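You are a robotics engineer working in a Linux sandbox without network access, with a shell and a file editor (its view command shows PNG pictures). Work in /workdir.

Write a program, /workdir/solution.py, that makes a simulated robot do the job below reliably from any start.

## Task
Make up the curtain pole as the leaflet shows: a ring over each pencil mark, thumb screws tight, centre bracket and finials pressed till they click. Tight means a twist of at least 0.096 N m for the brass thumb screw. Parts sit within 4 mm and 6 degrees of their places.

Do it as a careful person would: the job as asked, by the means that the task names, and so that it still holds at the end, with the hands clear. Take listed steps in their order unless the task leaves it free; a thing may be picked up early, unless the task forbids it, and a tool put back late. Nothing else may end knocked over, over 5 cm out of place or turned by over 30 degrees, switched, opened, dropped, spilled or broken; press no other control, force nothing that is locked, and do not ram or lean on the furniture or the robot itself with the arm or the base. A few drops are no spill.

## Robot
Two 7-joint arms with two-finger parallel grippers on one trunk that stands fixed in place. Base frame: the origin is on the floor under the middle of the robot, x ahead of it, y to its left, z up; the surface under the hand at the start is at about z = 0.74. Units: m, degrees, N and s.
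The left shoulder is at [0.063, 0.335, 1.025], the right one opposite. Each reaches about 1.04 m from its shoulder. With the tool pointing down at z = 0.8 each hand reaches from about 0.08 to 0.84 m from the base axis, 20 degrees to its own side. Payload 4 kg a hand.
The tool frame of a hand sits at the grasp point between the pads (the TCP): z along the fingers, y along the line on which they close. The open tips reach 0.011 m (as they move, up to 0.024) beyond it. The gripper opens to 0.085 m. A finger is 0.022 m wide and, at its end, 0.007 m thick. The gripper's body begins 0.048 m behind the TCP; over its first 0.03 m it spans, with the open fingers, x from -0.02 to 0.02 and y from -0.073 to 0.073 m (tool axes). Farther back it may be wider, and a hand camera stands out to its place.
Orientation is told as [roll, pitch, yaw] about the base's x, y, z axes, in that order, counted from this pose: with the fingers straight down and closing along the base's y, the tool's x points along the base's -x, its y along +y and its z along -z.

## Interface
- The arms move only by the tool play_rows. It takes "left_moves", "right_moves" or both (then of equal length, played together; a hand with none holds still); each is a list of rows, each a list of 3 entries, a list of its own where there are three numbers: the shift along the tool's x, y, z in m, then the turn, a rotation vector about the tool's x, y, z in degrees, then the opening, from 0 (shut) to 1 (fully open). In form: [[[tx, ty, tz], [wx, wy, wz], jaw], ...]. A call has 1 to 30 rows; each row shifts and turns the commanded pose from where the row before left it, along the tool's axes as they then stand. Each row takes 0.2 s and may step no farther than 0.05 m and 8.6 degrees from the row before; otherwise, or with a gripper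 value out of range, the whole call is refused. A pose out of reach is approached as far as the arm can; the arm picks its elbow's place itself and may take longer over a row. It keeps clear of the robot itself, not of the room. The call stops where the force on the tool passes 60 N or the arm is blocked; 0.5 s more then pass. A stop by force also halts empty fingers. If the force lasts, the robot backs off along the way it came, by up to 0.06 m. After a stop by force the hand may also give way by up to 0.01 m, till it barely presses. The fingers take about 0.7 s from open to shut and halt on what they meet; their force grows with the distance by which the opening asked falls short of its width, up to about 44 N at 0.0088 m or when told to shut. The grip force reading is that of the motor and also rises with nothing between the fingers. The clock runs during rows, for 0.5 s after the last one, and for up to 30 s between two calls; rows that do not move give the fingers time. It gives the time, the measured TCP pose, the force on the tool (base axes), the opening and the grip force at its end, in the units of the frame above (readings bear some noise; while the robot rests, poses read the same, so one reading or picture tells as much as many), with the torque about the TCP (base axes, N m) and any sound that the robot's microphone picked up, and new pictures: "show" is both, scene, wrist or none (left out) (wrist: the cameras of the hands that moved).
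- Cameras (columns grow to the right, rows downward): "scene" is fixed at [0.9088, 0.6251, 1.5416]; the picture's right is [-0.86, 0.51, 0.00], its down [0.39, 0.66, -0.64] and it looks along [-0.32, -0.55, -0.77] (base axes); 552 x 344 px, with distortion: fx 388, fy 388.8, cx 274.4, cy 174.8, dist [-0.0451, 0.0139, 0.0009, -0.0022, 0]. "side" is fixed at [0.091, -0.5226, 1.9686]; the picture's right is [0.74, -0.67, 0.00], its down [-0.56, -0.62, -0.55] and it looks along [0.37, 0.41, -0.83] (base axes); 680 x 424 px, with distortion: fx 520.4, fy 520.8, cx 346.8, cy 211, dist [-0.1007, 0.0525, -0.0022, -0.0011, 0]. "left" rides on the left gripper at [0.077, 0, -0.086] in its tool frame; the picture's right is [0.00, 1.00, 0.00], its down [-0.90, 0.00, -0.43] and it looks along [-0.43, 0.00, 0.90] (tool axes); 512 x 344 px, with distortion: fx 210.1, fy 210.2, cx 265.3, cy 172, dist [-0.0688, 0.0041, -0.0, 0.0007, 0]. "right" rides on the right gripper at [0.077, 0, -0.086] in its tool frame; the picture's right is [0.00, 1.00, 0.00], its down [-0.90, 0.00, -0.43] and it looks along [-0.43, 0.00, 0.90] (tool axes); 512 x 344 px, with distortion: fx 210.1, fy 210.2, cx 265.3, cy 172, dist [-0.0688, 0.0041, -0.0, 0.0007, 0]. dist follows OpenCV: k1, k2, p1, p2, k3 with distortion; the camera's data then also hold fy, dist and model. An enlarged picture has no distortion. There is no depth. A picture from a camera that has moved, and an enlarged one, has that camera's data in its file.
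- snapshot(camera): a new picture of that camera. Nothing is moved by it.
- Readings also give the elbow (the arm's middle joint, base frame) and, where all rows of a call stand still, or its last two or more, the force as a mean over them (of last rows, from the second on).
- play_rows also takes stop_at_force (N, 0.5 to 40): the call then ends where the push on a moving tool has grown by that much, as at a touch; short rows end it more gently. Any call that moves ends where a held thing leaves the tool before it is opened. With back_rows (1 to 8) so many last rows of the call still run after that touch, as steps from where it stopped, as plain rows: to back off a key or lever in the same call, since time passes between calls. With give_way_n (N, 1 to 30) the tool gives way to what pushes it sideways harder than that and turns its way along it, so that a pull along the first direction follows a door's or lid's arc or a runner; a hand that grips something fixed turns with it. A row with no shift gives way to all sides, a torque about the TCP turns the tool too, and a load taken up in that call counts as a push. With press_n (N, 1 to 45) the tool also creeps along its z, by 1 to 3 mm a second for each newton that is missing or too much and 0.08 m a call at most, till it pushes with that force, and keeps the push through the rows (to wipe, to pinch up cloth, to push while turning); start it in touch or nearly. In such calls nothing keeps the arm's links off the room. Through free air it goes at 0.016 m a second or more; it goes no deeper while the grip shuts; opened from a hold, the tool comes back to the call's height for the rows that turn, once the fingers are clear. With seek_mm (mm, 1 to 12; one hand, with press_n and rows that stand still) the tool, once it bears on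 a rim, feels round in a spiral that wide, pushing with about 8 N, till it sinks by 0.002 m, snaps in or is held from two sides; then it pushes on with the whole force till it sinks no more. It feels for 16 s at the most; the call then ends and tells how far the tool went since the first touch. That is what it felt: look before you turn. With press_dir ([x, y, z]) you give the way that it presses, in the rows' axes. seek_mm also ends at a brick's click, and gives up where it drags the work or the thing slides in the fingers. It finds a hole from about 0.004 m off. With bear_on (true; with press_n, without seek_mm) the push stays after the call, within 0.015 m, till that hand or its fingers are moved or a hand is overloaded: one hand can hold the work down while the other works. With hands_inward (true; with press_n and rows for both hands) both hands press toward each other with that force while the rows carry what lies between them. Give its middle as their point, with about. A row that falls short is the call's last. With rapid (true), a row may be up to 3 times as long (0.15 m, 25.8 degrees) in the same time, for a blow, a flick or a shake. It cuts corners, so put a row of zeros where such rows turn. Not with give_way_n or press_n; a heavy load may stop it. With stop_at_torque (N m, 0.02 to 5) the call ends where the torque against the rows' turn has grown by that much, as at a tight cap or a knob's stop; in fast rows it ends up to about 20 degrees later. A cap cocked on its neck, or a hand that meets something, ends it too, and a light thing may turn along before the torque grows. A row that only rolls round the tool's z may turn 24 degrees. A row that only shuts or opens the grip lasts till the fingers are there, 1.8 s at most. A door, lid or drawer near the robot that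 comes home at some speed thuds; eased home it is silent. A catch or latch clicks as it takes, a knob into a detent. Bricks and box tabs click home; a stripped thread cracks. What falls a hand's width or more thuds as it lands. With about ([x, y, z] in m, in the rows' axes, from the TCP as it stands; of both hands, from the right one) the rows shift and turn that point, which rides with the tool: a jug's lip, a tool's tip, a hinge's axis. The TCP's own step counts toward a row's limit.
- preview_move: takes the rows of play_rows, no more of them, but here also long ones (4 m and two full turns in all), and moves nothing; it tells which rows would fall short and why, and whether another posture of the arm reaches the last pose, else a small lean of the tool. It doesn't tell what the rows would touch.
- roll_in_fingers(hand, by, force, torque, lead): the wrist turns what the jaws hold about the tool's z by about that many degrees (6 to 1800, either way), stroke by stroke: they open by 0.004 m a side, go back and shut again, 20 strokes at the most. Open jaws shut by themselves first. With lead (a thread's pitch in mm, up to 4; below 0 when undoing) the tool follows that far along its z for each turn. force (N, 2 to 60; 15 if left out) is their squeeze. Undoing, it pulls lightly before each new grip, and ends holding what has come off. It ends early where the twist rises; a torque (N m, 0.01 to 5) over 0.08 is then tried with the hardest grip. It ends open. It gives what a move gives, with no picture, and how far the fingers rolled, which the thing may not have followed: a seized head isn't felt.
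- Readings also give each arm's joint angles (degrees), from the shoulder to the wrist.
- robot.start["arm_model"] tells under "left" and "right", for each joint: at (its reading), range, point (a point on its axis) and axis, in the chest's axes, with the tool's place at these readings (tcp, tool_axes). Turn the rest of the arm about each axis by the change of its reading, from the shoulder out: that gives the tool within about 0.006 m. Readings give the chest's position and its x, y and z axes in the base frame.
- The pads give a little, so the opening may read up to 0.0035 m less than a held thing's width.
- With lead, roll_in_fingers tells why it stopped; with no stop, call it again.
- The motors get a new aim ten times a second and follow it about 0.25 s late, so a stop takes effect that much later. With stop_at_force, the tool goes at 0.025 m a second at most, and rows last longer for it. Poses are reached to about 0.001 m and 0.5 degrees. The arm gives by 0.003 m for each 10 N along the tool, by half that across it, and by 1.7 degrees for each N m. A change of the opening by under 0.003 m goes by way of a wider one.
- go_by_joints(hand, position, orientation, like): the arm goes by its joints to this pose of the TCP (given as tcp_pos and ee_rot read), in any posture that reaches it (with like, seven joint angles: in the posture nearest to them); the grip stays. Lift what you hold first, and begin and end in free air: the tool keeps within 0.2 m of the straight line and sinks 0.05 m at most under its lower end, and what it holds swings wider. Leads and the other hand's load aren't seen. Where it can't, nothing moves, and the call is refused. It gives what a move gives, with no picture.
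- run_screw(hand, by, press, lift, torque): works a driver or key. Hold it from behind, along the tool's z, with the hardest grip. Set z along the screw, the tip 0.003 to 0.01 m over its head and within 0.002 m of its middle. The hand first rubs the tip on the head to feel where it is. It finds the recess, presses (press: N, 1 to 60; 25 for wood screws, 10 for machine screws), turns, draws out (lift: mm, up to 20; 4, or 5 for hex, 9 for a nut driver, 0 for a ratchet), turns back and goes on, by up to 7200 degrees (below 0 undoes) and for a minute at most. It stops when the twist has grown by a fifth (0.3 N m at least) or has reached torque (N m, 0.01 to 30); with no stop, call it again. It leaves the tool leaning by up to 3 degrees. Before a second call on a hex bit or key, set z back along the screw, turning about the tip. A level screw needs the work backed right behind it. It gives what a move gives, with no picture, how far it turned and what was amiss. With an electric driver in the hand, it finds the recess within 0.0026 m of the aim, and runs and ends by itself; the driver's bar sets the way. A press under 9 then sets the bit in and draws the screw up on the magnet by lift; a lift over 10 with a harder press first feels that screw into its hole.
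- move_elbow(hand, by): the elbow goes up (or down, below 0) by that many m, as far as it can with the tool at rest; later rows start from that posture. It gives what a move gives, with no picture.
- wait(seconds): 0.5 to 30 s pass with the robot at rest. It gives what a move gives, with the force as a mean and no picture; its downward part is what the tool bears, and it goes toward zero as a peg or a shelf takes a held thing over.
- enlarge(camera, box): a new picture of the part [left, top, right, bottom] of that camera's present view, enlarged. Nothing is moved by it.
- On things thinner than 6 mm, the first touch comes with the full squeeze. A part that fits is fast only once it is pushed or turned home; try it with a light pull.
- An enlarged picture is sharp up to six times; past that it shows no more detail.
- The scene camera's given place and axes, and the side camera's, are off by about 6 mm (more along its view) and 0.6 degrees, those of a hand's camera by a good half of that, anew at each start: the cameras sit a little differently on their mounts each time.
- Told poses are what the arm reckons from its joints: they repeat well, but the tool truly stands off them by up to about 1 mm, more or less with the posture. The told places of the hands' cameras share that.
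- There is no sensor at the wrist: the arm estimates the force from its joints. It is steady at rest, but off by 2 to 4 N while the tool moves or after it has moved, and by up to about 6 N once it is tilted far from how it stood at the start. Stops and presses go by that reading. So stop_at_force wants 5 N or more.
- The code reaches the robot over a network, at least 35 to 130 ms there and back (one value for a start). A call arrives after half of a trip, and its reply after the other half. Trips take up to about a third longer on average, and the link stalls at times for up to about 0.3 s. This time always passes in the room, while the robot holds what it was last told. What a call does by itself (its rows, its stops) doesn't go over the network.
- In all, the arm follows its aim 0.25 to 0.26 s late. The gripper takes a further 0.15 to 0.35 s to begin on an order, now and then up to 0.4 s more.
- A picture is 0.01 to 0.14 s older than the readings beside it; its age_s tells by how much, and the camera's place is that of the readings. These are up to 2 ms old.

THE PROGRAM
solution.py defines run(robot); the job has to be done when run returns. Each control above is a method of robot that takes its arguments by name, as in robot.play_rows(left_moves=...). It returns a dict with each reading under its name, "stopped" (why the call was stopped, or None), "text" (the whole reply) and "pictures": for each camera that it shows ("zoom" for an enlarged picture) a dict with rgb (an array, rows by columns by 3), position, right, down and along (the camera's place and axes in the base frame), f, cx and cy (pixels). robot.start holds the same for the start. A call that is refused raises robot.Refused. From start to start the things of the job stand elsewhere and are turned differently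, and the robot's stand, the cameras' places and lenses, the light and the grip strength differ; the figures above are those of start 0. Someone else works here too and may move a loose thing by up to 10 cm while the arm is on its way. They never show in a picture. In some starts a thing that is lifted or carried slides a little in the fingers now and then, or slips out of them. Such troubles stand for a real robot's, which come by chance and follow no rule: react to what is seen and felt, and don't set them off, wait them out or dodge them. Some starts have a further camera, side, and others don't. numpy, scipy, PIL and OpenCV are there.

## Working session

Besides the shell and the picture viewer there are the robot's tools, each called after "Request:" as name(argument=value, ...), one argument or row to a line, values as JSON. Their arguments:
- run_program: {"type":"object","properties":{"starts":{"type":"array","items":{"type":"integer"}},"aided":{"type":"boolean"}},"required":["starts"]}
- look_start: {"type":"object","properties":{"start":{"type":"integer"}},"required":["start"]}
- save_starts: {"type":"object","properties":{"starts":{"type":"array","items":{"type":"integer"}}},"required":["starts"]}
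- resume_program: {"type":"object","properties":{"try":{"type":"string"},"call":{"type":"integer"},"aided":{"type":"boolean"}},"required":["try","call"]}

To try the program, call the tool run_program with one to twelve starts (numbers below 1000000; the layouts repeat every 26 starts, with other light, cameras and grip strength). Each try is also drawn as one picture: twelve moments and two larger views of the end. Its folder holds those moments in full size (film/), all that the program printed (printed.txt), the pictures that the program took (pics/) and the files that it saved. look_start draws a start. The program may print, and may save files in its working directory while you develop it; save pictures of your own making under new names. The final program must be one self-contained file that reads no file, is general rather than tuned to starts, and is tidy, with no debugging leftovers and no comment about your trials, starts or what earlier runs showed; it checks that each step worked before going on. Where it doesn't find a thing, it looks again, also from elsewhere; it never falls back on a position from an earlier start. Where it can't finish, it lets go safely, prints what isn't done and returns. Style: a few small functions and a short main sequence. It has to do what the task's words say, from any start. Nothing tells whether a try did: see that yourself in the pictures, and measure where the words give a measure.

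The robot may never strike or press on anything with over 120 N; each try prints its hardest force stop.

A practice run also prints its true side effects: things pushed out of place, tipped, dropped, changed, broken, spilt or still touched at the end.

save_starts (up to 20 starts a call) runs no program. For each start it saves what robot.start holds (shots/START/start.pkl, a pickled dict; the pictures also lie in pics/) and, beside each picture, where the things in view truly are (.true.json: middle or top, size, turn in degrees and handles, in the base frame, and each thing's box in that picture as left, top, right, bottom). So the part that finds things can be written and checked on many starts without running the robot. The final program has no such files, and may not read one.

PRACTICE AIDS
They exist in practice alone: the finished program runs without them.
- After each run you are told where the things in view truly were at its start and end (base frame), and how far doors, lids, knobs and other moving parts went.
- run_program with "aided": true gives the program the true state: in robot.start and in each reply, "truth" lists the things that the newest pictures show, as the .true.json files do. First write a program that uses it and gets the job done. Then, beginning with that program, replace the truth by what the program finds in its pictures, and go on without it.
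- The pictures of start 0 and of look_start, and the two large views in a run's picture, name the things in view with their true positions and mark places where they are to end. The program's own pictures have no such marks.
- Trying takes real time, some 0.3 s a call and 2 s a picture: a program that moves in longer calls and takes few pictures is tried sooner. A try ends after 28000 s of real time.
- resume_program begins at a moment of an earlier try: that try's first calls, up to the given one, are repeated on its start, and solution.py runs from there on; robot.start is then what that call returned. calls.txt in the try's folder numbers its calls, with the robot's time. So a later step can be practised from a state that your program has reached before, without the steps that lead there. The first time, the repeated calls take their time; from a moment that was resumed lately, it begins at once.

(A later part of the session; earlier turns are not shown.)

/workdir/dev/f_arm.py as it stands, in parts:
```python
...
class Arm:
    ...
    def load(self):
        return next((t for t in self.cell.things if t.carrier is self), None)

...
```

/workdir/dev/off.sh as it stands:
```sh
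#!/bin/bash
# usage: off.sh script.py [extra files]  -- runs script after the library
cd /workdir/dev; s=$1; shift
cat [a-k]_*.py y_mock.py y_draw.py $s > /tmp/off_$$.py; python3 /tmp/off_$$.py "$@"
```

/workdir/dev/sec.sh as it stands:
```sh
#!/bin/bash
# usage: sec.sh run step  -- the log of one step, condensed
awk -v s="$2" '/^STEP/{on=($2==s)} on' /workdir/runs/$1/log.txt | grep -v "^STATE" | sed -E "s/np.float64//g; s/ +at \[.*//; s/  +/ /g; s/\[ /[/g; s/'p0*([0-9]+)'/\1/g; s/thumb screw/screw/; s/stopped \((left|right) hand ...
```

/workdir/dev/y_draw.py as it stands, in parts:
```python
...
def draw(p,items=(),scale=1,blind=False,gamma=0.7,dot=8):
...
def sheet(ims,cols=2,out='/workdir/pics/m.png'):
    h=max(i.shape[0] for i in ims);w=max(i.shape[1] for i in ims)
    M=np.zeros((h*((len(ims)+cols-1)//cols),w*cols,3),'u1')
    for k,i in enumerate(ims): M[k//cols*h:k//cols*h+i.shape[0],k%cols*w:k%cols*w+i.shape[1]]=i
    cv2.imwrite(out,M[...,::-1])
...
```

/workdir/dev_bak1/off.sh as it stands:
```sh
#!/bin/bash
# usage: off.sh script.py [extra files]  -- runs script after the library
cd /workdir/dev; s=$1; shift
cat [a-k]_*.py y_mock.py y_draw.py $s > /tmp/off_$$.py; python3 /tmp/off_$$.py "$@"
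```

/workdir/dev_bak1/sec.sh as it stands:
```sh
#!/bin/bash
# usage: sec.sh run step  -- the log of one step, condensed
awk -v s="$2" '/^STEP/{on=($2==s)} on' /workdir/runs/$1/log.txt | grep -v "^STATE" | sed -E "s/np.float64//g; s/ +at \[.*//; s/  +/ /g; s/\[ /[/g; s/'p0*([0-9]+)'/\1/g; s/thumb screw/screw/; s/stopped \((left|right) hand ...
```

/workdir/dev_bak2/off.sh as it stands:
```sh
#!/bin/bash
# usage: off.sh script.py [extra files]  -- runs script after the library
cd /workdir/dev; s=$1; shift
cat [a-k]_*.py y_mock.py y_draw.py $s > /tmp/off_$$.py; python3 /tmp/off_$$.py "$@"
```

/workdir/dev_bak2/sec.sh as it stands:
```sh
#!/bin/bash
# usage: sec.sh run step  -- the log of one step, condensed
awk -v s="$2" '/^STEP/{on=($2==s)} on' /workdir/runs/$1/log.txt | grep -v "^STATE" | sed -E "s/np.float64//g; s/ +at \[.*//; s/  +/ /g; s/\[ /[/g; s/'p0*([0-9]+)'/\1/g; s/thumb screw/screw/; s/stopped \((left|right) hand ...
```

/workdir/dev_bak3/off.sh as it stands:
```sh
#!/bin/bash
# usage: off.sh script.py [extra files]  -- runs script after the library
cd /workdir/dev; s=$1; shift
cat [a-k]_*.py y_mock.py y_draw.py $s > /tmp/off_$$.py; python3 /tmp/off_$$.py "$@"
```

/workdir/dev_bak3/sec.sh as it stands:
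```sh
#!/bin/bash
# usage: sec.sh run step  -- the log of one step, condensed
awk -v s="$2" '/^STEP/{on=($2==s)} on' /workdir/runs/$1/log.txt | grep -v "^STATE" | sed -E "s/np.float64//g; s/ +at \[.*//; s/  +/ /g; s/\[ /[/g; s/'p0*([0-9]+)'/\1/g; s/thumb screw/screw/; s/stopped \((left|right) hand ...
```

```bash
cd /workdir/dev; cat y_mock.py y_draw.py | head -90; grep -B3 " seam" ../runs/037_start275/log.txt | grep -E "seam|fit ring" | awk '/fit ring/{p=$3} /seam/{printf "%s %s %s; ", p,$2,$3}' | tr -d "[]'"
```

```text
import sys,pickle,types,time
sys.path.insert(0,'/workdir/dev')
from truth import truth as true_things, start as start_of
np.set_printoptions(precision=4,suppress=True,linewidth=170)
class Mock:
    class Refused(Exception): pass
    def __init__(s,n):
        s.start=start_of(n); s.r={k:v for k,v in s.start.items() if k!='pictures'}; s.T={}; s.trace=[]
    def _set(s,h,T,q):
        s.r[h+'_tcp_pos']=T[:3,3].tolist(); s.r[h+'_ee_rot']=Rotation.from_matrix(T[:3,:3]@TOOL_DOWN).as_euler('xyz',degrees=True).tolist(); s.r[h+'_joint angles']=list(q)
    def _get(s,h): return pose(s.r[h+'_tcp_pos'],Rotation.from_euler('xyz',s.r[h+'_ee_rot'],degrees=True).as_matrix()@TOOL_DOWN)
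    def go_by_joints(s,hand,position,orientation,like):
        T=pose(position,Rotation.from_euler('xyz',orientation,degrees=True).as_matrix()@TOOL_DOWN); s._set(hand,T,like); s.trace.append((hand,np.round(position,2).tolist(),np.round(like).astype(int).tolist()))
        return dict(s.r,stopped=None,text='')
    def play_rows(s,left_moves=None,right_moves=None,**k):
        for h,rows in (('left',left_moves),('right',right_moves)):
            if not rows: continue
            T=s._get(h); q=np.array(s.r[h+'_joint angles'])
            for t,w,j in rows:
                T=T@twist(np.r_[t,np.radians(w)]); J,st=postures(h,T); c=np.abs(J-q).max(1)+np.where(np.isinf(st),30,st); q=J[c.argmin()]
            s._set(h,T,q); s.r[h+'_finger_gap']=rows[-1][2]*0.085
        return dict(s.r,stopped=None,text='')
KINDS={'oak batten':BATTEN,'centre bracket':CENTRE,'end bracket':END,'half pole':POLE,'brass thumb screw':SCREW,'brass ball finial':FINIAL,'brass curtain ring':RING}
def from_truth(tt):
    things=[]
    for t in tt:
        k=KINDS.get(t['name']); x,y,z=t['centre']
        if k is None: continue
        if k is BATTEN: T=standing(x,y,TABLE,(t['yaw']+180)%180-90)
        elif k is POLE: T=standing(x,y,TABLE+IN_CRADLE,(t['yaw']+90)%180-90)
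        elif k is RING: T=standing(x,y,TABLE+IN_RACK,(t['yaw']+180)%180-90)
        elif k is SCREW and t['tilt']>150: T=standing(x,y,TABLE+0.022)@turn(X,180)
        else: T=standing(x,y,TABLE,t['yaw']+90)
        things.append(Thing(k,T))
    poles=sorted([t for t in things if t.kind is POLE],key=lambda t:t.pose[0,3]); rings=[t for t in things if t.kind is RING]
    if len(poles)==2:
        T=poles[0].pose.copy(); T[:3,3]=(poles[0].pose[:3,3]+poles[1].pose[:3,3])/2; T[2,3]=TABLE; things.append(Thing(CRADLE,T))
        poles[0].pose=poles[0].pose@shift(y=-0.108); poles[1].pose=poles[1].pose@turn(Z,180)@shift(y=-0.108)
    if len(rings)==6:
        T=rings[0].pose.copy(); T[:3,3]=np.mean([r.pose[:3,3] for r in rings],0); T[2,3]=TABLE; things.append(Thing(RACK,T))
    return things
def mock_cell(n):
    cell=Cell(Mock(n)); cell.things=from_truth(true_things(n)); cell.batten=next(t for t in cell.things if t.kind is BATTEN)
    cell.front=0.5; ys=[t.pose[1,3] for t in cell.things]; cell.left=max(0.42,max(ys)+0.04); cell.right=min(-0.54,min(ys)-0.04)
    return cell
def why(cell,thing,tools,opening):
    ts=[t for t in cell.things if t is not thing]; ob=cell.obstacles([thing])
    names=[t.kind.name for t in ts for _ in t.kind.room]+['table','left','right','rear','rear']
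    g=gaps_to(ob,moved_balls(along_path(tools),hand_balls(opening))); o=np.argsort(g)[:3]
    return [(names[k],round(g[k]*1000,1)) for k in o]
def fake(): return types.SimpleNamespace(camera=CAMERA_AS_TOLD.copy(),gap=0.085,other=types.SimpleNamespace(gap=0.085,pose=shift(0,0,5)))
def load(f,arm=None):
    d=pickle.load(open(f,'rb'))
    if d['rgb'].ndim<3: d['rgb']=cv2.imdecode(d['rgb'],1)
    if arm is None:
        arm=fake(); arm.camera=d.get('camera',arm.camera)
    arm.pose=d['T']
    arm.gap=d.get('gap',0.085); p=Picture(d,arm); p.murk=0*p.blind; p.name=f.split('/')[-1]; p.d=d; return p
def draw(p,items=(),scale=1,blind=False,gamma=0.7,dot=8):
    im=cv2.resize((255*(p.rgb/255)**gamma).astype('u1'),None,fx=scale,fy=scale,interpolation=cv2.INTER_CUBIC)
    if blind:
        cs,_=cv2.findContours(p.blind,cv2.RETR_LIST,cv2.CHAIN_APPROX_NONE); cv2.drawContours(im,[(c*scale).astype(int) for c in cs],-1,(0,128,255),1)
    for layers,T in items:
        pts,n,c=outline(p,layers,T,6.0)
        for u in p.pixels(apply(p.view@T,pts)): cv2.circle(im,tuple(np.round(((u+0.5)*scale-0.5)*16).astype(int)),dot,(0,255,0),-1,cv2.LINE_AA,4)
    cv2.putText(im,getattr(p,'name',''),(4,14),0,0.5,(255,0,255),1)
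    return im
def sheet(ims,cols=2,out='/workdir/pics/m.png'):
    h=max(i.shape[0] for i in ims);w=max(i.shape[1] for i in ims)
    M=np.zeros((h*((len(ims)+cols-1)//cols),w*cols,3),'u1')
    for k,i in enumerate(ims): M[k//cols*h:k//cols*h+i.shape[0],k%cols*w:k%cols*w+i.shape[1]]=i
    cv2.imwrite(out,M[...,::-1])
K={v.name:v for v in list(globals().values()) if isinstance(v,Kind)}
def cell_at(run,n):
    """mock cell in the state of a saved picture"""
    import re
    p=load(f'/workdir/runs/{run}/p{int(n):04d}.pkl'); d=p.d; c=mock_cell(int(re.findall(r'start(\d+)',run)[0])%26)
    c.things=[Thing(K[k],T) for k,T,_ in d['things']]; c.batten=next((t for t in c.things if t.kind is BATTEN),None)
    a=c.arms[d['side']]; c.robot._set(a.side,d['T'],d['q']); c.robot._set(a.other.side,d['other_T'],d['other_q']); c.robot.r[a.side+'_finger_gap']=d['gap']; c.reply.update(c.robot.r)
    for x in c.arms.values(): x.aim=x.pose=x.told_pose()
    a.camera=d['camera']; a.opening=d['gap']; p.arm=a; c.__dict__.update(d.get('bounds',{}))
    for t,(k,T,cc) in zip(c.things,d['things']):
        if cc=='batten': t.ride(c.batten)
        elif cc=='hand': t.ride(min(c.arms.values(),key=lambda x:apart(x.pose,T)[0]))
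    return c,a,p
p0359 -0.5 0.82; p0364 1.0 0.69; p0373 -2.5 0.99; p0378 -3.5 0.53; p0392 0.5 0.71; p0401 0.0 0.58; p0407 -1.0 0.75; p0420 0.0 1.12; p0429 -1.5000000000000002 1.09; p0434 -1.5000000000000002 0.53; p0446 0.0 0.94; p0455 -0.5 0.93; p0460 -0.5 0.56; p0473 -35.0 0.05; p0478 4.0 0.05; p0487 -8.5 0.06; p0492 -35.0 0.07; p0505 -27.0 0.05; p0514 -34.5 0.04; p0516 -35.0 0.04; p0521 -34.5 0.06; p0533 -34.0 0.04; p0540 -33.0 0.05; p0545 -35.0 0.05; p0558 10.5 0.06; p0566 10.0 0.06; p0571 -35.0 0.06; p0583 0.5 1.06; p0588 -0.5 0.9; p0597 -4.5 1.08; p0603 -5.0 1.05; p0609 -6.000000000000001 0.5; p0621 -1.0 1.01; p0627 0.0 1.14; p0632 -3.0000000000000004 0.54; p0644 -4.0 0.85; p0653 0.0 0.88; p0659 -4.0 0.53; p0670 -0.5 0.88; p0677 0.5 1.17; p0682 -4.0 0.59; p0697 0.5 0.57; p0702 0.0 0.59; p0709 -0.5 0.59; p0714 -1.5000000000000002 0.27; p0726 -0.5 0.57; p0735 -0.5 0.49; p0740 0.0 0.27; p0752 0.0 0.49; p0761 -2.5 0.52; p0763 -2.0 0.48; p0768 -2.0 0.23; p0781 0.0 0.61; p0790 -0.5 0.55; p0795 0.0 0.23; p0809 1.5000000000000002 0.49; p0814 -0.5 0.47; p0823 -0.5 0.41; p0829 -1.0 0.24; p0840 -0.5 0.57; p0849 -1.0 0.48; p0854 -1.5000000000000002 0.24; p0866 -1.0 0.6; p0873 0.0 0.59; p0878 -1.0 0.25; p0890 -1.0 0.7; p0897 0.0 0.5; p0902 -1.0 0.24; p0923 -35.0 0.05; p0928 -35.0 0.09; p0937 -35.0 0.07; p0945 -33.5 0.18; p0956 -35.0 0.27; p0965 -2.0 0.16; p0971 -13.5 0.16; p1045 -35.0 0.57; p1057 0.0 0.58; p1066 0.5 0.6; p1071 -5.0 0.25; p1082 -2.5 0.54; p1090 0.0 0.45; p1095 -5.0 0.23; p1106 -1.5000000000000002 0.55; p1112 0.0 0.51; p1117 -1.5000000000000002 0.21; 
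```

```bash
cd /workdir/dev; cat > y_seam.txt <<'E'
def log(*a): pass
ims=[]
for n in sys.argv[2:]:
    p=load(f'/workdir/runs/{sys.argv[1]}/p{int(n):04d}.pkl'); ims.append(cv2.resize(draw(p),None,fx=0.75,fy=0.75,interpolation=cv2.INTER_AREA))
sheet(ims,3,'/workdir/pics/m2.png')
E
./off.sh y_seam.txt 037_start275 446 473 478 505 545 571 923 928 945 956 965 1045
```

```text
(no output)
```

View /workdir/pics/m2.png

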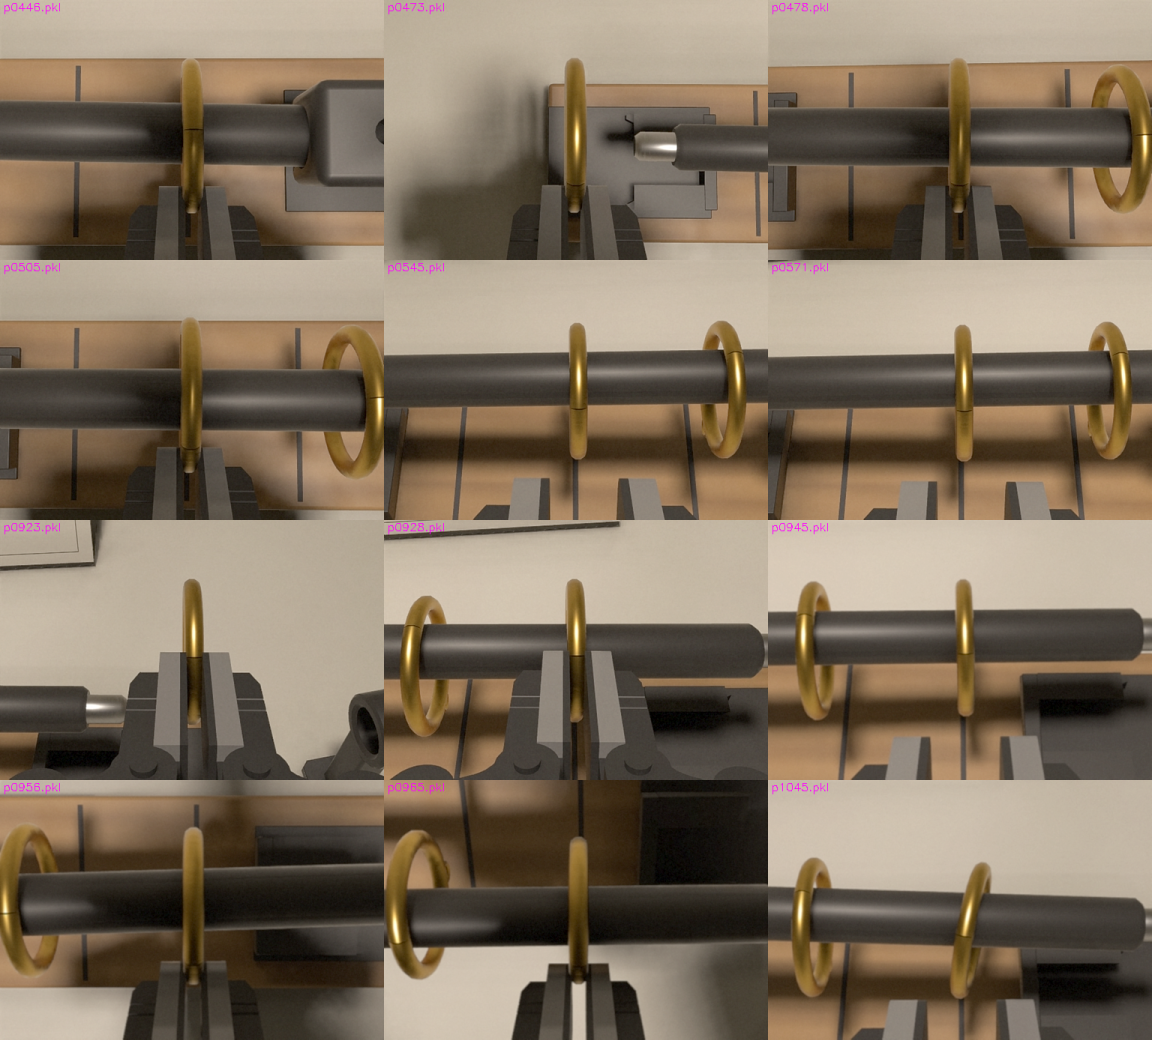

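```bash
cd /workdir/dev; ./sec.sh 037_start275 8 | head -30 | cut -c1-170; ./sec.sh 037_start275 12 | head -36 | cut -c1-170; ls ../runs/037_start275/p04[67]*.pkl ../runs/037_start275/p09[012]*.pkl | xargs -n1 basename | tr '\n' ' '
```

```text
STEP 8 left ring 2
 PLAN ring left grip 3 3.4 direct
 #461 805.8 go l0 [0.715 0.1949 0.8728] [-34.6 -4.7 94.4] F [0.5 -2.3 1.2] g 0.0127 0.2 [-7, 51, -47, 90, 85, 49, 8] 
 #462 812.6 go l0 [0.5855 0.2747 0.8849] [-0.1 -10.3 4.6] F [1.5 -0.8 -0.6] g 0.0127 0.1 [-26, 46, -58, 94, 51, 58, 128] 
 #463 814.7 pl l1 [0.585 0.2741 0.886] [0.3 -10.0 4.5] F [1.0 -1.8 0.09] g 0.05 0.0 
 fit ring [464] d=[0.34 0.29 -0.03] r=[0.41 -0.22 0.39] q=1.00 n=184
 #465 816.1 pl l1 [0.585 0.2741 0.8861] [0.3 -10.0 4.5] F [1.34 -2.06 -0.62] g 0.0188 0.1 
 #466 817.6 pl l4 [0.5969 0.2757 0.8167] [0.3 -10.0 4.5] F [1.1 -1.9 0.5] g 0.0188 0.0 
 fit ring [467] d=[0.32 0.44 -0. ] r=[0.12 0.2 0.36] q=0.99 n=214
 #468 819.1 pl l1 [0.5969 0.276 0.8169] [0.3 -10.0 4.5] F [0.64 -1.24 0.19] g 0.0048 40.5 
 fit ring [469] d=[-0.04 0.2 0.03] r=[-0.32 -0.08 0.85] q=0.97 n=157
 #470 820.6 pl l4 [0.5967 0.2764 0.877] [0.4 -10.0 4.5] F [-0.2 -1.6 0.0] g 0.0048 40.1 
 #471 822.1 go l0 [0.5767 0.2766 0.9902] [0.6 -10.1 4.5] F [0.0 -1.6 -0.8] g 0.0048 40.5 [-28, 38, -63, 85, 42, 71, 136] 
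 #472 829.8 go l0 [0.8414 0.1681 0.8787] [-0.2 29.9 169.9] F [-0.4 -1.7 0.4] g 0.0048 39.9 [12, 56, -1, 55, 3, 39, -4] 
 fit ring [473] d=[-0.07 0.07 0.07] r=[-0.2 0.02 0.14] q=1.00 n=185
 fit ring [473] d=[-0.25 0.01 0.34] r=[-0.26 0.42 0.21] q=1.00 n=187
 seam -35.0 0.05
 fit batten [474] d=[-0.3 0.09 -0.08] r=[0. -0. 0.01] q=0.94 n=463
 fit batten [474] d=[0.07 0.06 -0.08] r=[0. 0. -0.07] q=0.27 n=477
 fit batten [474] d=[4.69 0.08 -0.07] r=[0. 0. 0.02] q=0.91 n=463
 fit batten [474] d=[-0.32 -0. -0.02] r=[0. 0. 0.02] q=0.62 n=406
 fit batten [474] d=[-0.31 -0. -0.01] r=[0. 0. 0.02] q=0.62 n=414
 fit batten [474] d=[-0.32 -0. -0.02] r=[0. 0. 0.02] q=0.61 n=396
 fit batten [474] d=[-0.3 -0. -0.01] r=[0. 0. 0.02] q=0.60 n=424
 fit batten [474] d=[-0.32 -1.38 -0.03] r=[0. 0. 0.02] q=0.53 n=457
 fit batten [474] d=[-0.3 0.27 -0.01] r=[0. 0. 0.02] q=0.54 n=455
 fit half pole [475] d=[-0.02 -0.03 -0.03] r=[-0.04 0. 0.15] q=0.99 n=124
 #476 831.6 pl l2 [0.8412 0.1687 0.8395] [-1.0 30.2 168.5] F [0.7 -1.5 -0.3] g 0.0048 40.2 
 #477 834.0 pl l9 [0.8162 0.0401 0.8446] [-1.2 30.2 168.4] F [1.7 -2.2 -0.4] g 0.0048 40.1 
 fit ring [478] d=[-0.12 -0.09 0.11] r=[-0.3 0.08 0.04] q=0.98 n=158
STEP 12 right ring 3
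 PLAN ring left grip 1 12.7 direct
 #903 1293.5 go r0 [0.5995 -0.38 1.0395] [0.0 21.9 -180.0] F [0.9 -1.3 -0.7] g 0.0127 0.1 [-37, 24, -44, 89, 22, 52, -12] 
 #904 1296.5 go l0 [0.8336 0.2696 1.2146] [70.2 24.2 -124.5] F [-0.9 -0.7 0.8] g 0.0127 0.0 [-36, 40, -54, 74, -12, 14, -18] 
 #905 1299.5 go l0 [0.9414 0.4738 1.2445] [84.1 -17.4 -74.6] F [0.0 -2.3 -1.0] g 0.0127 0.1 [-27, 49, -48, 59, -56, -27, -20] 
 #906 1302.5 go l0 [0.8353 0.547 0.9938] [36.6 -22.2 -11.9] F [0.6 -1.0 0.9] g 0.0127 0.1 [-19, 60, -46, 45, -102, -69, -16] 
 #907 1305.6 go l0 [0.6243 0.3456 0.8793] [0.0 25.1 4.1] F [-0.3 0.2 -1.5] g 0.0127 0.2 [-11, 70, -44, 30, -145, -112, -15] 
 #908 1307.0 pl l1 [0.6243 0.3458 0.8794] [0.0 25.1 4.1] F [-0.61 -0.14 -1.3] g 0.05 0.1 
 fit ring [909] d=[0.1 0.36 -0.1 ] r=[1.38 0.24 -0.05] q=0.89 n=190
 #910 1308.5 pl l1 [0.6243 0.3458 0.8794] [0.0 25.1 4.1] F [-0.73 -0.53 -0.75] g 0.0188 0.1 
 #911 1309.9 pl l4 [0.5943 0.344 0.8161] [1.5 25.0 4.6] F [0.7 0.9 0.6] g 0.0188 0.0 
 fit ring [912] d=[0.32 0.04 -0.1 ] r=[-0.48 -0.33 1.4 ] q=0.99 n=184
 #913 1310.8 pl l1 [0.5948 0.3433 0.816] [1.4 25.0 5.5] F [0.2 1.1 -1.5] g 0.0188 0.1 
 #914 1311.5 pl l1 [0.5945 0.3444 0.816] [1.1 24.8 5.6] F [-0.9 -0.8 -1.0] g 0.0188 0.0 
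 #915 1312.9 pl l1 [0.5949 0.3443 0.816] [1.1 24.8 5.6] F [-0.47 0.33 -1.16] g 0.0048 40.5 
 fit ring [916] d=[0.09 -0.17 -0.05] r=[-0.12 -0.03 0.42] q=0.96 n=99
 #917 1314.4 pl l4 [0.5945 0.3449 0.8765] [1.1 24.8 5.6] F [-0.6 0.3 -1.6] g 0.0048 40.2 
 #918 1318.5 go l0 [0.9236 0.3821 1.015] [51.6 -35.3 -24.3] F [1.5 -2.0 -0.7] g 0.0048 40.2 [1, 64, -35, 40, -89, -63, -36] 
 #919 1323.4 go l0 [0.979 -0.0024 1.2467] [99.0 -13.6 -105.3] F [-0.2 -3.9 0.4] g 0.0048 40.7 [16, 62, -26, 37, -29, -23, -51] 
 #920 1327.5 go l0 [0.8094 -0.3061 1.0527] [66.7 28.5 -144.9] F [0.3 -1.8 0.7] g 0.0048 40.3 [35, 66, -16, 32, 17, 13, -62] 
 #921 1331.6 go l0 [0.7337 -0.3039 0.9896] [0.4 64.8 170.3] F [0.2 -3.1 -0.4] g 0.0048 40.0 [54, 71, -7, 28, 70, 48, -78] 
 #922 1332.8 go l0 [0.7538 -0.3044 0.8785] [0.2 64.9 170.2] F [0.4 -2.1 -0.3] g 0.0048 40.9 [55, 81, 2, 24, 67, 42, -85] 
 fit ring [923] d=[-0.05 0.37 -0.11] r=[-0.36 -0.04 0.06] q=0.88 n=114
 fit ring [923] d=[0.79 0.23 -2.04] r=[-0.9 -0.35 -0.32] q=1.00 n=113
 seam -35.0 0.05
 fit batten [924] d=[1.58 -0.2 -0.02] r=[-0. -0. -0.1] q=0.97 n=125
 fit half pole [925] d=[0.28 -0.03 -0.15] r=[0. -0. 0.14] q=0.95 n=142
 fit half pole [925] d=[0.36 -0.13 -0.2 ] r=[-0.05 -0. -0.98] q=0.96 n=142
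 fit half pole [925] d=[0.2 0.03 -0.11] r=[0.05 0. 1.26] q=0.95 n=140
 fit half pole [925] d=[-0. -0.03 0. ] r=[0. 0. 0.06] q=0.04 n=159
 fit half pole [925] d=[-0.04 -0.21 0.02] r=[0.02 0. 0.28] q=0.10 n=135
 #926 1334.3 pl l2 [0.7567 -0.3043 0.8365] [-1.6 65.5 168.5] F [-0.3 -3.1 -1.0] g 0.0048 40.2 
 #927 1336.3 pl l6 [0.7703 -0.2173 0.8399] [-2.3 65.1 167.9] F [-0.5 -2.6 -0.4] g 0.0048 39.9 
 fit ring [928] d=[0.08 0.01 0.18] r=[0. 0.01 -0.09] q=0.96 n=110
 fit ring [928] d=[-0.56 0.07 1.91] r=[0.02 0.01 -0.16] q=1.00 n=112
 seam -35.0 0.09
p0460.pkl p0464.pkl p0467.pkl p0469.pkl p0473.pkl p0474.pkl p0475.pkl p0478.pkl p0479.pkl p0901.pkl p0902.pkl p0909.pkl p0912.pkl p0916.pkl p0923.pkl p0924.pkl p0925.pkl p0928.pkl p0929.pkl 
```

```bash
cd /workdir/dev; cat g_survey.py; cat > y_q.txt <<'E'
def log(*a): pass
for n in sys.argv[2:]:
    d=pickle.load(open(f'/workdir/runs/{sys.argv[1]}/p{int(n):04d}.pkl','rb'))
    print(n,[(np.round(T[:3,3],3).tolist(),np.round(T[:3,2],2).tolist()) for k,T,c in d['things'] if k=='ring'])
E
./off.sh y_q.txt 037_start275 152 194 464
```

```text
# ---------------------------------------------------------------- taking stock of the table

OVERHEAD, IN_FRONT = (0.6, 25), (0.485, 33)      # x and lean of a hand that looks down on the table
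VIEWS = [(y, *stand) for ys, stand in (((-0.02, 0.12, 0.26, 0.4), OVERHEAD), ((0.24, 0.04), IN_FRONT),
                                       ((-0.1, -0.24, -0.38, -0.52), OVERHEAD), ((-0.5, -0.2), IN_FRONT)) for y in ys]
CELL, CORNER, CELLS = 0.003, np.array([0.2, -1.1, 0.0015]), (28, 680, 370)      # a grid over the table; z, y, x
ANYTHING, BLACK, BRASS, WIRE, BARE = range(5)
LEAST_LIKENESS = 0.27
STOCK = {BATTEN: (1, ANYTHING), RACK: (1, ANYTHING), CRADLE: (1, ANYTHING), BLOCK: (1, ANYTHING), POLE: (2, BLACK),
         CENTRE: (1, BLACK), END: (2, BLACK), FINIAL: (2, BRASS), RING: (6, WIRE), SCREW: (2, BRASS)}


def ramp(values, low, high):
    return np.clip((values - low) / (high - low), 0, 1)


def places_of(cells):
    """The x and y of cells of the grid's lowest layer, given by their numbers."""
    return CORNER[:2] + CELL * np.stack(np.divmod(cells, CELLS[2])[::-1], axis=-1)


def short_lines(level):
    """Thin dark lines in an image, without those that run straight across it for longer than a ring is wide."""
    lines = ramp(cv2.morphologyEx(level, cv2.MORPH_BLACKHAT, np.ones((7, 7), np.uint8)), 0.15, 0.5)
    bars = [cv2.line(np.zeros((49, 49), np.uint8), (0, 24 - k), (48, 24 + k), 1) for k in range(-16, 17)]
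    long = np.max([cv2.morphologyEx(cv2.dilate(lines, None), cv2.MORPH_OPEN, bar) for bar in bars], axis=0)
    return np.maximum(lines - long, 0)


def materials(picture):
    """How far each pixel shows anything, black metal, brass, thin wire or the bare table, judged by the table's colour."""
    level = np.log(cv2.GaussianBlur(picture.rgb, (0, 0), 0.7) + 4)
    table = np.median(level[level[..., 2] >= np.quantile(level[..., 2], 0.75)], axis=0)
    red, green, blue = np.moveaxis(level - table, -1, 0).astype(np.float32)
    black = ramp(-green, 0.55, 0.95) * ramp(red - blue, 0.45, 0.25)
    return np.array([np.maximum(black, ramp(red - blue, 0.1, 0.25)), black, ramp(green - (red + blue) / 2, 0.06, 0.16),
                     short_lines(2 * blue - red), ramp(green, -0.5, -0.3) * ramp(np.abs(red - blue), 0.16, 0.08)])


@functools.lru_cache(None)
def points_within(kind):
    """Some points spread through a kind's body, about its middle."""
    points = np.random.default_rng(0).uniform(kind.corners.min(0), kind.corners.max(0), (3000, 3))
    faces = [ConvexHull(solid, qhull_options="QJ").equations for solid in kind.solids]
    return points[np.any([(points @ f[:, :3].T + f[:, 3]).max(1) < -0.0007 for f in faces], axis=0)][:120] - kind.middle


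class Overview:
    """Pictures of the table from above. What has been found in them is struck out, so that it is found only once."""

    def __init__(self, pictures):
        self.pictures, self.top = pictures, None
        self.shows = [materials(p) for p in pictures]
        self.open = [np.float32([1 - p.blind] * 4) for p in pictures]

    def find_table(self):
        """The outline of the table top."""
        bare = np.max([self.level(p, shows[BARE], 0) for p, shows in zip(self.pictures, self.shows)], axis=0)
        bare = cv2.morphologyEx(np.uint8(bare > 0.5), cv2.MORPH_OPEN, np.ones((3, 3), np.uint8))
        rim = max(cv2.findContours(bare, cv2.RETR_EXTERNAL, cv2.CHAIN_APPROX_SIMPLE)[0], key=cv2.contourArea)
        self.top = cv2.fillConvexPoly(np.zeros_like(bare), cv2.convexHull(rim), 1) > 0
        return np.float32(CORNER[:2] + CELL * cv2.convexHull(rim)[:, 0])

    @staticmethod
    def level(picture, image, layer):
        """An image as it would lie on one layer of the grid."""
        M = picture.view @ pose(CORNER + (0, 0, TABLE + CELL * layer))
        lens = [[picture.f, 0, picture.centre[0]], [0, picture.f, picture.centre[1]], [0, 0, 1]]
        return cv2.warpPerspective(image, lens @ (M[:3, [0, 1, 3]] * (CELL, CELL, 1)), CELLS[:0:-1],
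                                   flags=cv2.INTER_LINEAR | cv2.WARP_INVERSE_MAP)

    def strike(self, thing):
        """Wood is left open to the search for metal, which may lie on it."""
        wooden = STOCK[thing.kind][1] == ANYTHING
        for picture, weights in zip(self.pictures, self.open):
            weights[ANYTHING if wooden else slice(None), picture.paint(thing.kind.body, thing.pose, 0.0015) > 0] = 0
            weights[:, picture.paint(thing.kind.dark, thing.pose, 0.0015) > 0] = 0

    def carve(self, material):
        """For each cell of the grid, the share of the pictures that show this material there."""
        images = [np.dstack([shows[material] * w[material], w[material]]) for shows, w in zip(self.shows, self.open)]
        sums = np.array([sum(self.level(p, image, k) for p, image in zip(self.pictures, images)) for k in range(CELLS[0])])
        return (sums[..., 0] + 0.1) / (sums[..., 1] + 0.3) * self.top

    def likeness(self, kind, T, material):
        """How much more of the material lies within a thing's outline than just around it."""
        sums = np.full((2, 2), 1e-3) * (0, 1)
        for picture, shows, weights in zip(self.pictures, self.shows, self.open):
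            mask = picture.paint(kind.solids, T)
            for k, region in enumerate((mask > 0, cv2.dilate(mask, np.ones((7, 7), np.uint8)) > mask)):
                sums[k] += shows[material][region] @ weights[material][region], weights[material][region].sum()
        return sums[0, 0] / (sums[0, 1] + 20) - sums[1, 0] / sums[1, 1]

    def guesses(self, kind, rest, filled, starts):
        """The poses in which a thing, resting so over one of these cells, lies best within the filled cells."""
        within, found = points_within(kind), []
        for yaw in yaws(kind, rest, np.clip(0.5 / np.ptp(within, axis=0).max(), 2, 15)):
            x, y, z = np.round((apply(turn(Z, yaw) @ rest, within) - CORNER * Z) / CELL).astype(int).T
            steps = (np.clip(z, 0, CELLS[0] - 1) * CELLS[1] + y) * CELLS[2] + x
            likely = starts[np.argsort(filled.take(starts[:, None] + steps[:12], mode="clip").sum(1))[-400:]]
            shares = filled.take(likely[:, None] + steps, mode="clip").mean(1)
            found += [(shares[k], likely[k], yaw) for k in np.argsort(shares)[-16:]]
        return [standing(*places_of(cell), TABLE, yaw) @ rest @ pose(-kind.middle) for _, cell, yaw in sorted(found)[-16:]]

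    @staticmethod
    def guesses_askew(kind, filled):
        """The same for a thing that lies any way at all: many poses at random, bettered by ever smaller random steps."""
        within, chance = points_within(kind) / CELL, np.random.default_rng(0)
        filled = filled - ndimage.uniform_filter(filled, (1, 31, 31))
        cells = np.argwhere(filled > 0.7 * filled.max())[:, ::-1]
        turned = Rotation.from_quat(chance.normal(size=(4000, 4))).as_matrix()
        places = chance.choice(cells, 4000) - np.einsum("nij,nj->ni", turned, chance.choice(within, 4000))
        shares = np.zeros(4000)
        for step in np.geomspace(1.5, 0.2, 60):
            tilts = Rotation.from_rotvec(chance.normal(size=places.shape) * step / np.abs(within).max()).as_matrix()
            new_turned, new_places = tilts @ turned, places + chance.normal(size=places.shape) * step / 2
            points = new_turned @ within.T + new_places[..., None]
            new_shares = ndimage.map_coordinates(filled, points.transpose(1, 0, 2)[::-1], order=1).mean(1)
            better = new_shares > shares
            turned[better], places[better], shares[better] = new_turned[better], new_places[better], new_shares[better]
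            kept = np.argsort(-shares)[:max(int(0.9 * len(shares)), 24)]
            turned, places, shares = turned[kept], places[kept], shares[kept]
        return [pose(CORNER + TABLE * Z + CELL * p, R) @ pose(-kind.middle) for p, R in zip(places, turned)]

    def refined(self, kind, guesses, material, spread=ON_TABLE):
        """The likeness and the pose of the best guess, fitted to the nearest pictures."""
        best = max(((self.likeness(kind, T, material), T) for T in guesses), key=first)
        thing = Thing(kind, best[1])
        near = sorted(self.pictures, key=lambda p: abs(p.tool[1, 3] - thing.middle[1]))[:7 if kind is BATTEN else 4]
        fitted = fit(near, thing, spread, 0.012 if kind in (BATTEN, POLE) else 0.004, pose(thing.middle))[0]
        return max(best, (self.likeness(kind, fitted, material) + 0.04, fitted), key=first)

    def find(self, kind):
        """The thing of this kind that shows best, if any; its rivals are the resting poses that show about as well."""
        material = STOCK[kind][1]
        filled = self.carve(material)
        starts = np.flatnonzero(ndimage.maximum_filter(filled[:20].max(0), 15 if kind is RING else 3) > 0.5)
        if not len(starts):
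            return None
        best, T = max((self.refined(kind, self.guesses(kind, rest, filled, starts), material) for rest in kind.rests), key=first)
        thing = Thing(kind, T)
        if material != ANYTHING:
            likeness, T = self.refined(kind, self.guesses_askew(kind, filled), material, ANY_WAY)
            log('      askew', round(float(best), 2), round(float(likeness), 2))
            if likeness > best + 0.04:
                best, thing.pose, thing.doubtful = likeness, T, True
            nearest = starts[np.argsort(np.linalg.norm(places_of(starts) - thing.middle[:2], axis=1))[:100]]
            rivals = [self.refined(kind, self.guesses(kind, rest, filled, nearest), material) for rest in kind.rests]
            thing.rivals = [T for likeness, T in rivals if likeness > best - 0.12]
            thing.doubtful |= len(thing.rivals) > 1
        log('   ', kind.name, round(float(best), 2), np.round(thing.middle, 3), thing.doubtful, len(thing.rivals))
        return thing if best > LEAST_LIKENESS else None

    def held_by(self, holder):
        """The rings that stand in the rack, or the half poles that lie in the cradle."""
        kind, material = (RING, BRASS) if holder.kind is RACK else (POLE, BLACK)
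        found = [self.refined(kind, [T], material) for T in slots_of(holder)]
        log('    slots', [round(float(s), 2) for s, _ in found])
        return [Thing(kind, T, rivals=[T]) for likeness, T in found if likeness > LEAST_LIKENESS]


def above(cell, y, x, lean):
    """Bring the nearer hand's camera over the table; gives the arm."""
    arm = cell.arms["left" if y > -0.06 else "right"]
    arm.other.park()
    arm.travel(shift(x, np.clip(y, min(VIEWS)[0], max(VIEWS)[0]), 1.03) @ leaning(0, lean))
    return arm


def overview_pictures(cell):
    pictures = []
    for view in VIEWS:
        arm = above(cell, *view)
        pictures.append(arm.picture((92, 4, 440, 238)))
        if arm.load:
            pictures[-1].paint(arm.load.kind.body, arm.load.pose, 0.01, pictures[-1].blind)
    return pictures


def spigot_shows(pictures, T):
    """How much detail the pictures show where a half pole at T would have its spigot."""
    detail = [np.abs(cv2.Laplacian(np.log(cv2.GaussianBlur(p.rgb[..., 1], (0, 0), 1.5) + 10), -1))
              [p.paint([box((0, 210, 0), (10, 10, 4))], T) > p.blind] for p in pictures]
    return np.concatenate(detail + [[0]]).mean()


def roll_of(cell, pictures, ring):
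    """A ring's pose with its eyelet where brass shows beside the hoop; one that shows nowhere is down in the rack."""
    view = Overview(pictures)
    for thing in cell.things:
        view.strike(thing)
    rolled = [ring.pose @ turn(Y, degrees) for degrees in range(0, 360, 5)]
    likeness = [view.likeness(EYELET, T, BRASS) for T in rolled]
    log('    eyelet', 5 * np.argmax(likeness), round(float(max(likeness)), 2))
    return rolled[np.argmax(likeness if max(likeness) > LEAST_LIKENESS else [T[2, 2] for T in rolled])]


def look_closer(cell, thing):
    """Settle by three enlarged pictures how a thing lies, and which way round if it is a half pole or a ring."""
    points, step = apply(thing.pose, thing.kind.corners), 0.04 if thing.kind is POLE else 0.16
    views = ((step, 0.64, 25), (0, *IN_FRONT), (-step, 0.58, 25))
    pictures = [above(cell, thing.middle[1] + aside, *stand).look(points, 0.02) for aside, *stand in views]
    believed, frame = thing.pose, pose(thing.middle)
    trials = [(T, ON_TABLE, 0) for T in thing.rivals] + [(T, ANY_WAY, 0.1) for T in [believed] + thing.rivals]
    fits = [(fit(pictures, thing, spread, 0.007, frame, slack=0.0015), handicap) for thing.pose, spread, handicap in trials]
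    thing.pose = believed
    accept(thing, *max(fits, key=lambda pair: pair[0][1] - pair[1])[0])
    if thing.kind is RING:
        thing.pose = roll_of(cell, pictures, thing)
    if thing.kind is POLE:
        thing.pose = max(thing.pose, thing.pose @ shift(y=0.2015) @ turn(Z, 180), key=lambda T: spigot_shows(pictures, T))
    log('    CLOSER', thing.kind.name, np.round(thing.middle, 4), np.round(thing.pose[:3, 1], 2), np.round(thing.pose[:3, 2], 2))


def take_stock(cell, pictures):
    """Find the batten and all loose things anew; what is seated on the batten or held in a hand is kept.
    A part that was missed in its place is given up there only if it turns up on the table."""
    view = Overview(pictures)
    cell.table = view.find_table()
    (cell.front, cell.right), cell.left = cell.table.min(0), cell.table[:, 1].max()
    batten = view.find(BATTEN)
    expect(batten, "the batten is not to be seen")
    cell.batten = cell.batten or batten
    cell.batten.pose = batten.pose @ turn(Z, 180 * (batten.pose[0, 0] < 0))
    missed = [t for t in cell.seated() if t.missing]
    cell.things = [cell.batten] + [t for t in cell.things if t.carrier and t not in missed]
    for thing in [cell.batten] + cell.seated():
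        view.strike(thing)
    for kind, (count, _) in STOCK.items():
        while sum(t.kind is kind for t in cell.things) < count and (thing := view.find(kind)):
            for found in (view.held_by(thing) if kind in (RACK, CRADLE) else []) + [thing]:
                cell.things.append(found)
                view.strike(found)
        cell.things += [t for t in missed if t.kind is kind][:max(count - sum(t.kind is kind for t in cell.things), 0)]


def settle_doubts(cell, kinds):
    """Look closer at the loose things of these kinds, and at all that the overview left in doubt."""
    for thing in cell.things:
        if thing.carrier is None and (thing.doubtful or thing.kind in kinds):
            look_closer(cell, thing)


def get_ready(cell):
    """Find everything, and learn from the batten how the hand cameras sit on their mounts."""
    pictures = overview_pictures(cell)
    take_stock(cell, pictures)
    close = []
    for arm in cell.arms.values():
        arm.other.park()
        close += batten_pictures(arm)
    agreement = calibrate(cell, close)
    log('CAL', agreement, len(close))
    expect(agreement > 0.7, "the batten does not look as it should")
    take_stock(cell, pictures)
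    settle_doubts(cell, [POLE])
152 [([0.59, 0.174, 0.781], [-0.0, 0.0, 1.0]), ([0.588, 0.208, 0.781], [-0.0, -0.0, 1.0]), ([0.585, 0.242, 0.781], [-0.0, 0.0, 1.0]), ([0.582, 0.276, 0.781], [-0.0, -0.0, 1.0]), ([0.581, 0.309, 0.781], [-0.0, 0.0, 1.0]), ([0.578, 0.343, 0.781], [-0.0, 0.0, 1.0])]
194 [([0.59, 0.174, 0.781], [-0.0, 0.0, 1.0]), ([0.588, 0.208, 0.781], [-0.0, -0.0, 1.0]), ([0.585, 0.242, 0.781], [-0.0, 0.0, 1.0]), ([0.582, 0.276, 0.781], [-0.0, -0.0, 1.0]), ([0.581, 0.309, 0.781], [-0.0, 0.0, 1.0]), ([0.578, 0.343, 0.781], [-0.0, 0.0, 1.0])]
464 [([0.841, -0.01, 0.819], [-0.01, 0.0, 1.0]), ([0.588, 0.207, 0.781], [-0.0, 0.0, 1.0]), ([0.586, 0.241, 0.781], [-0.0, 0.0, 1.0]), ([0.583, 0.275, 0.781], [-0.64, -0.05, 0.77]), ([0.581, 0.309, 0.781], [-0.0, 0.0, 1.0]), ([0.578, 0.343, 0.781], [-0.64, -0.05, 0.77])]
```

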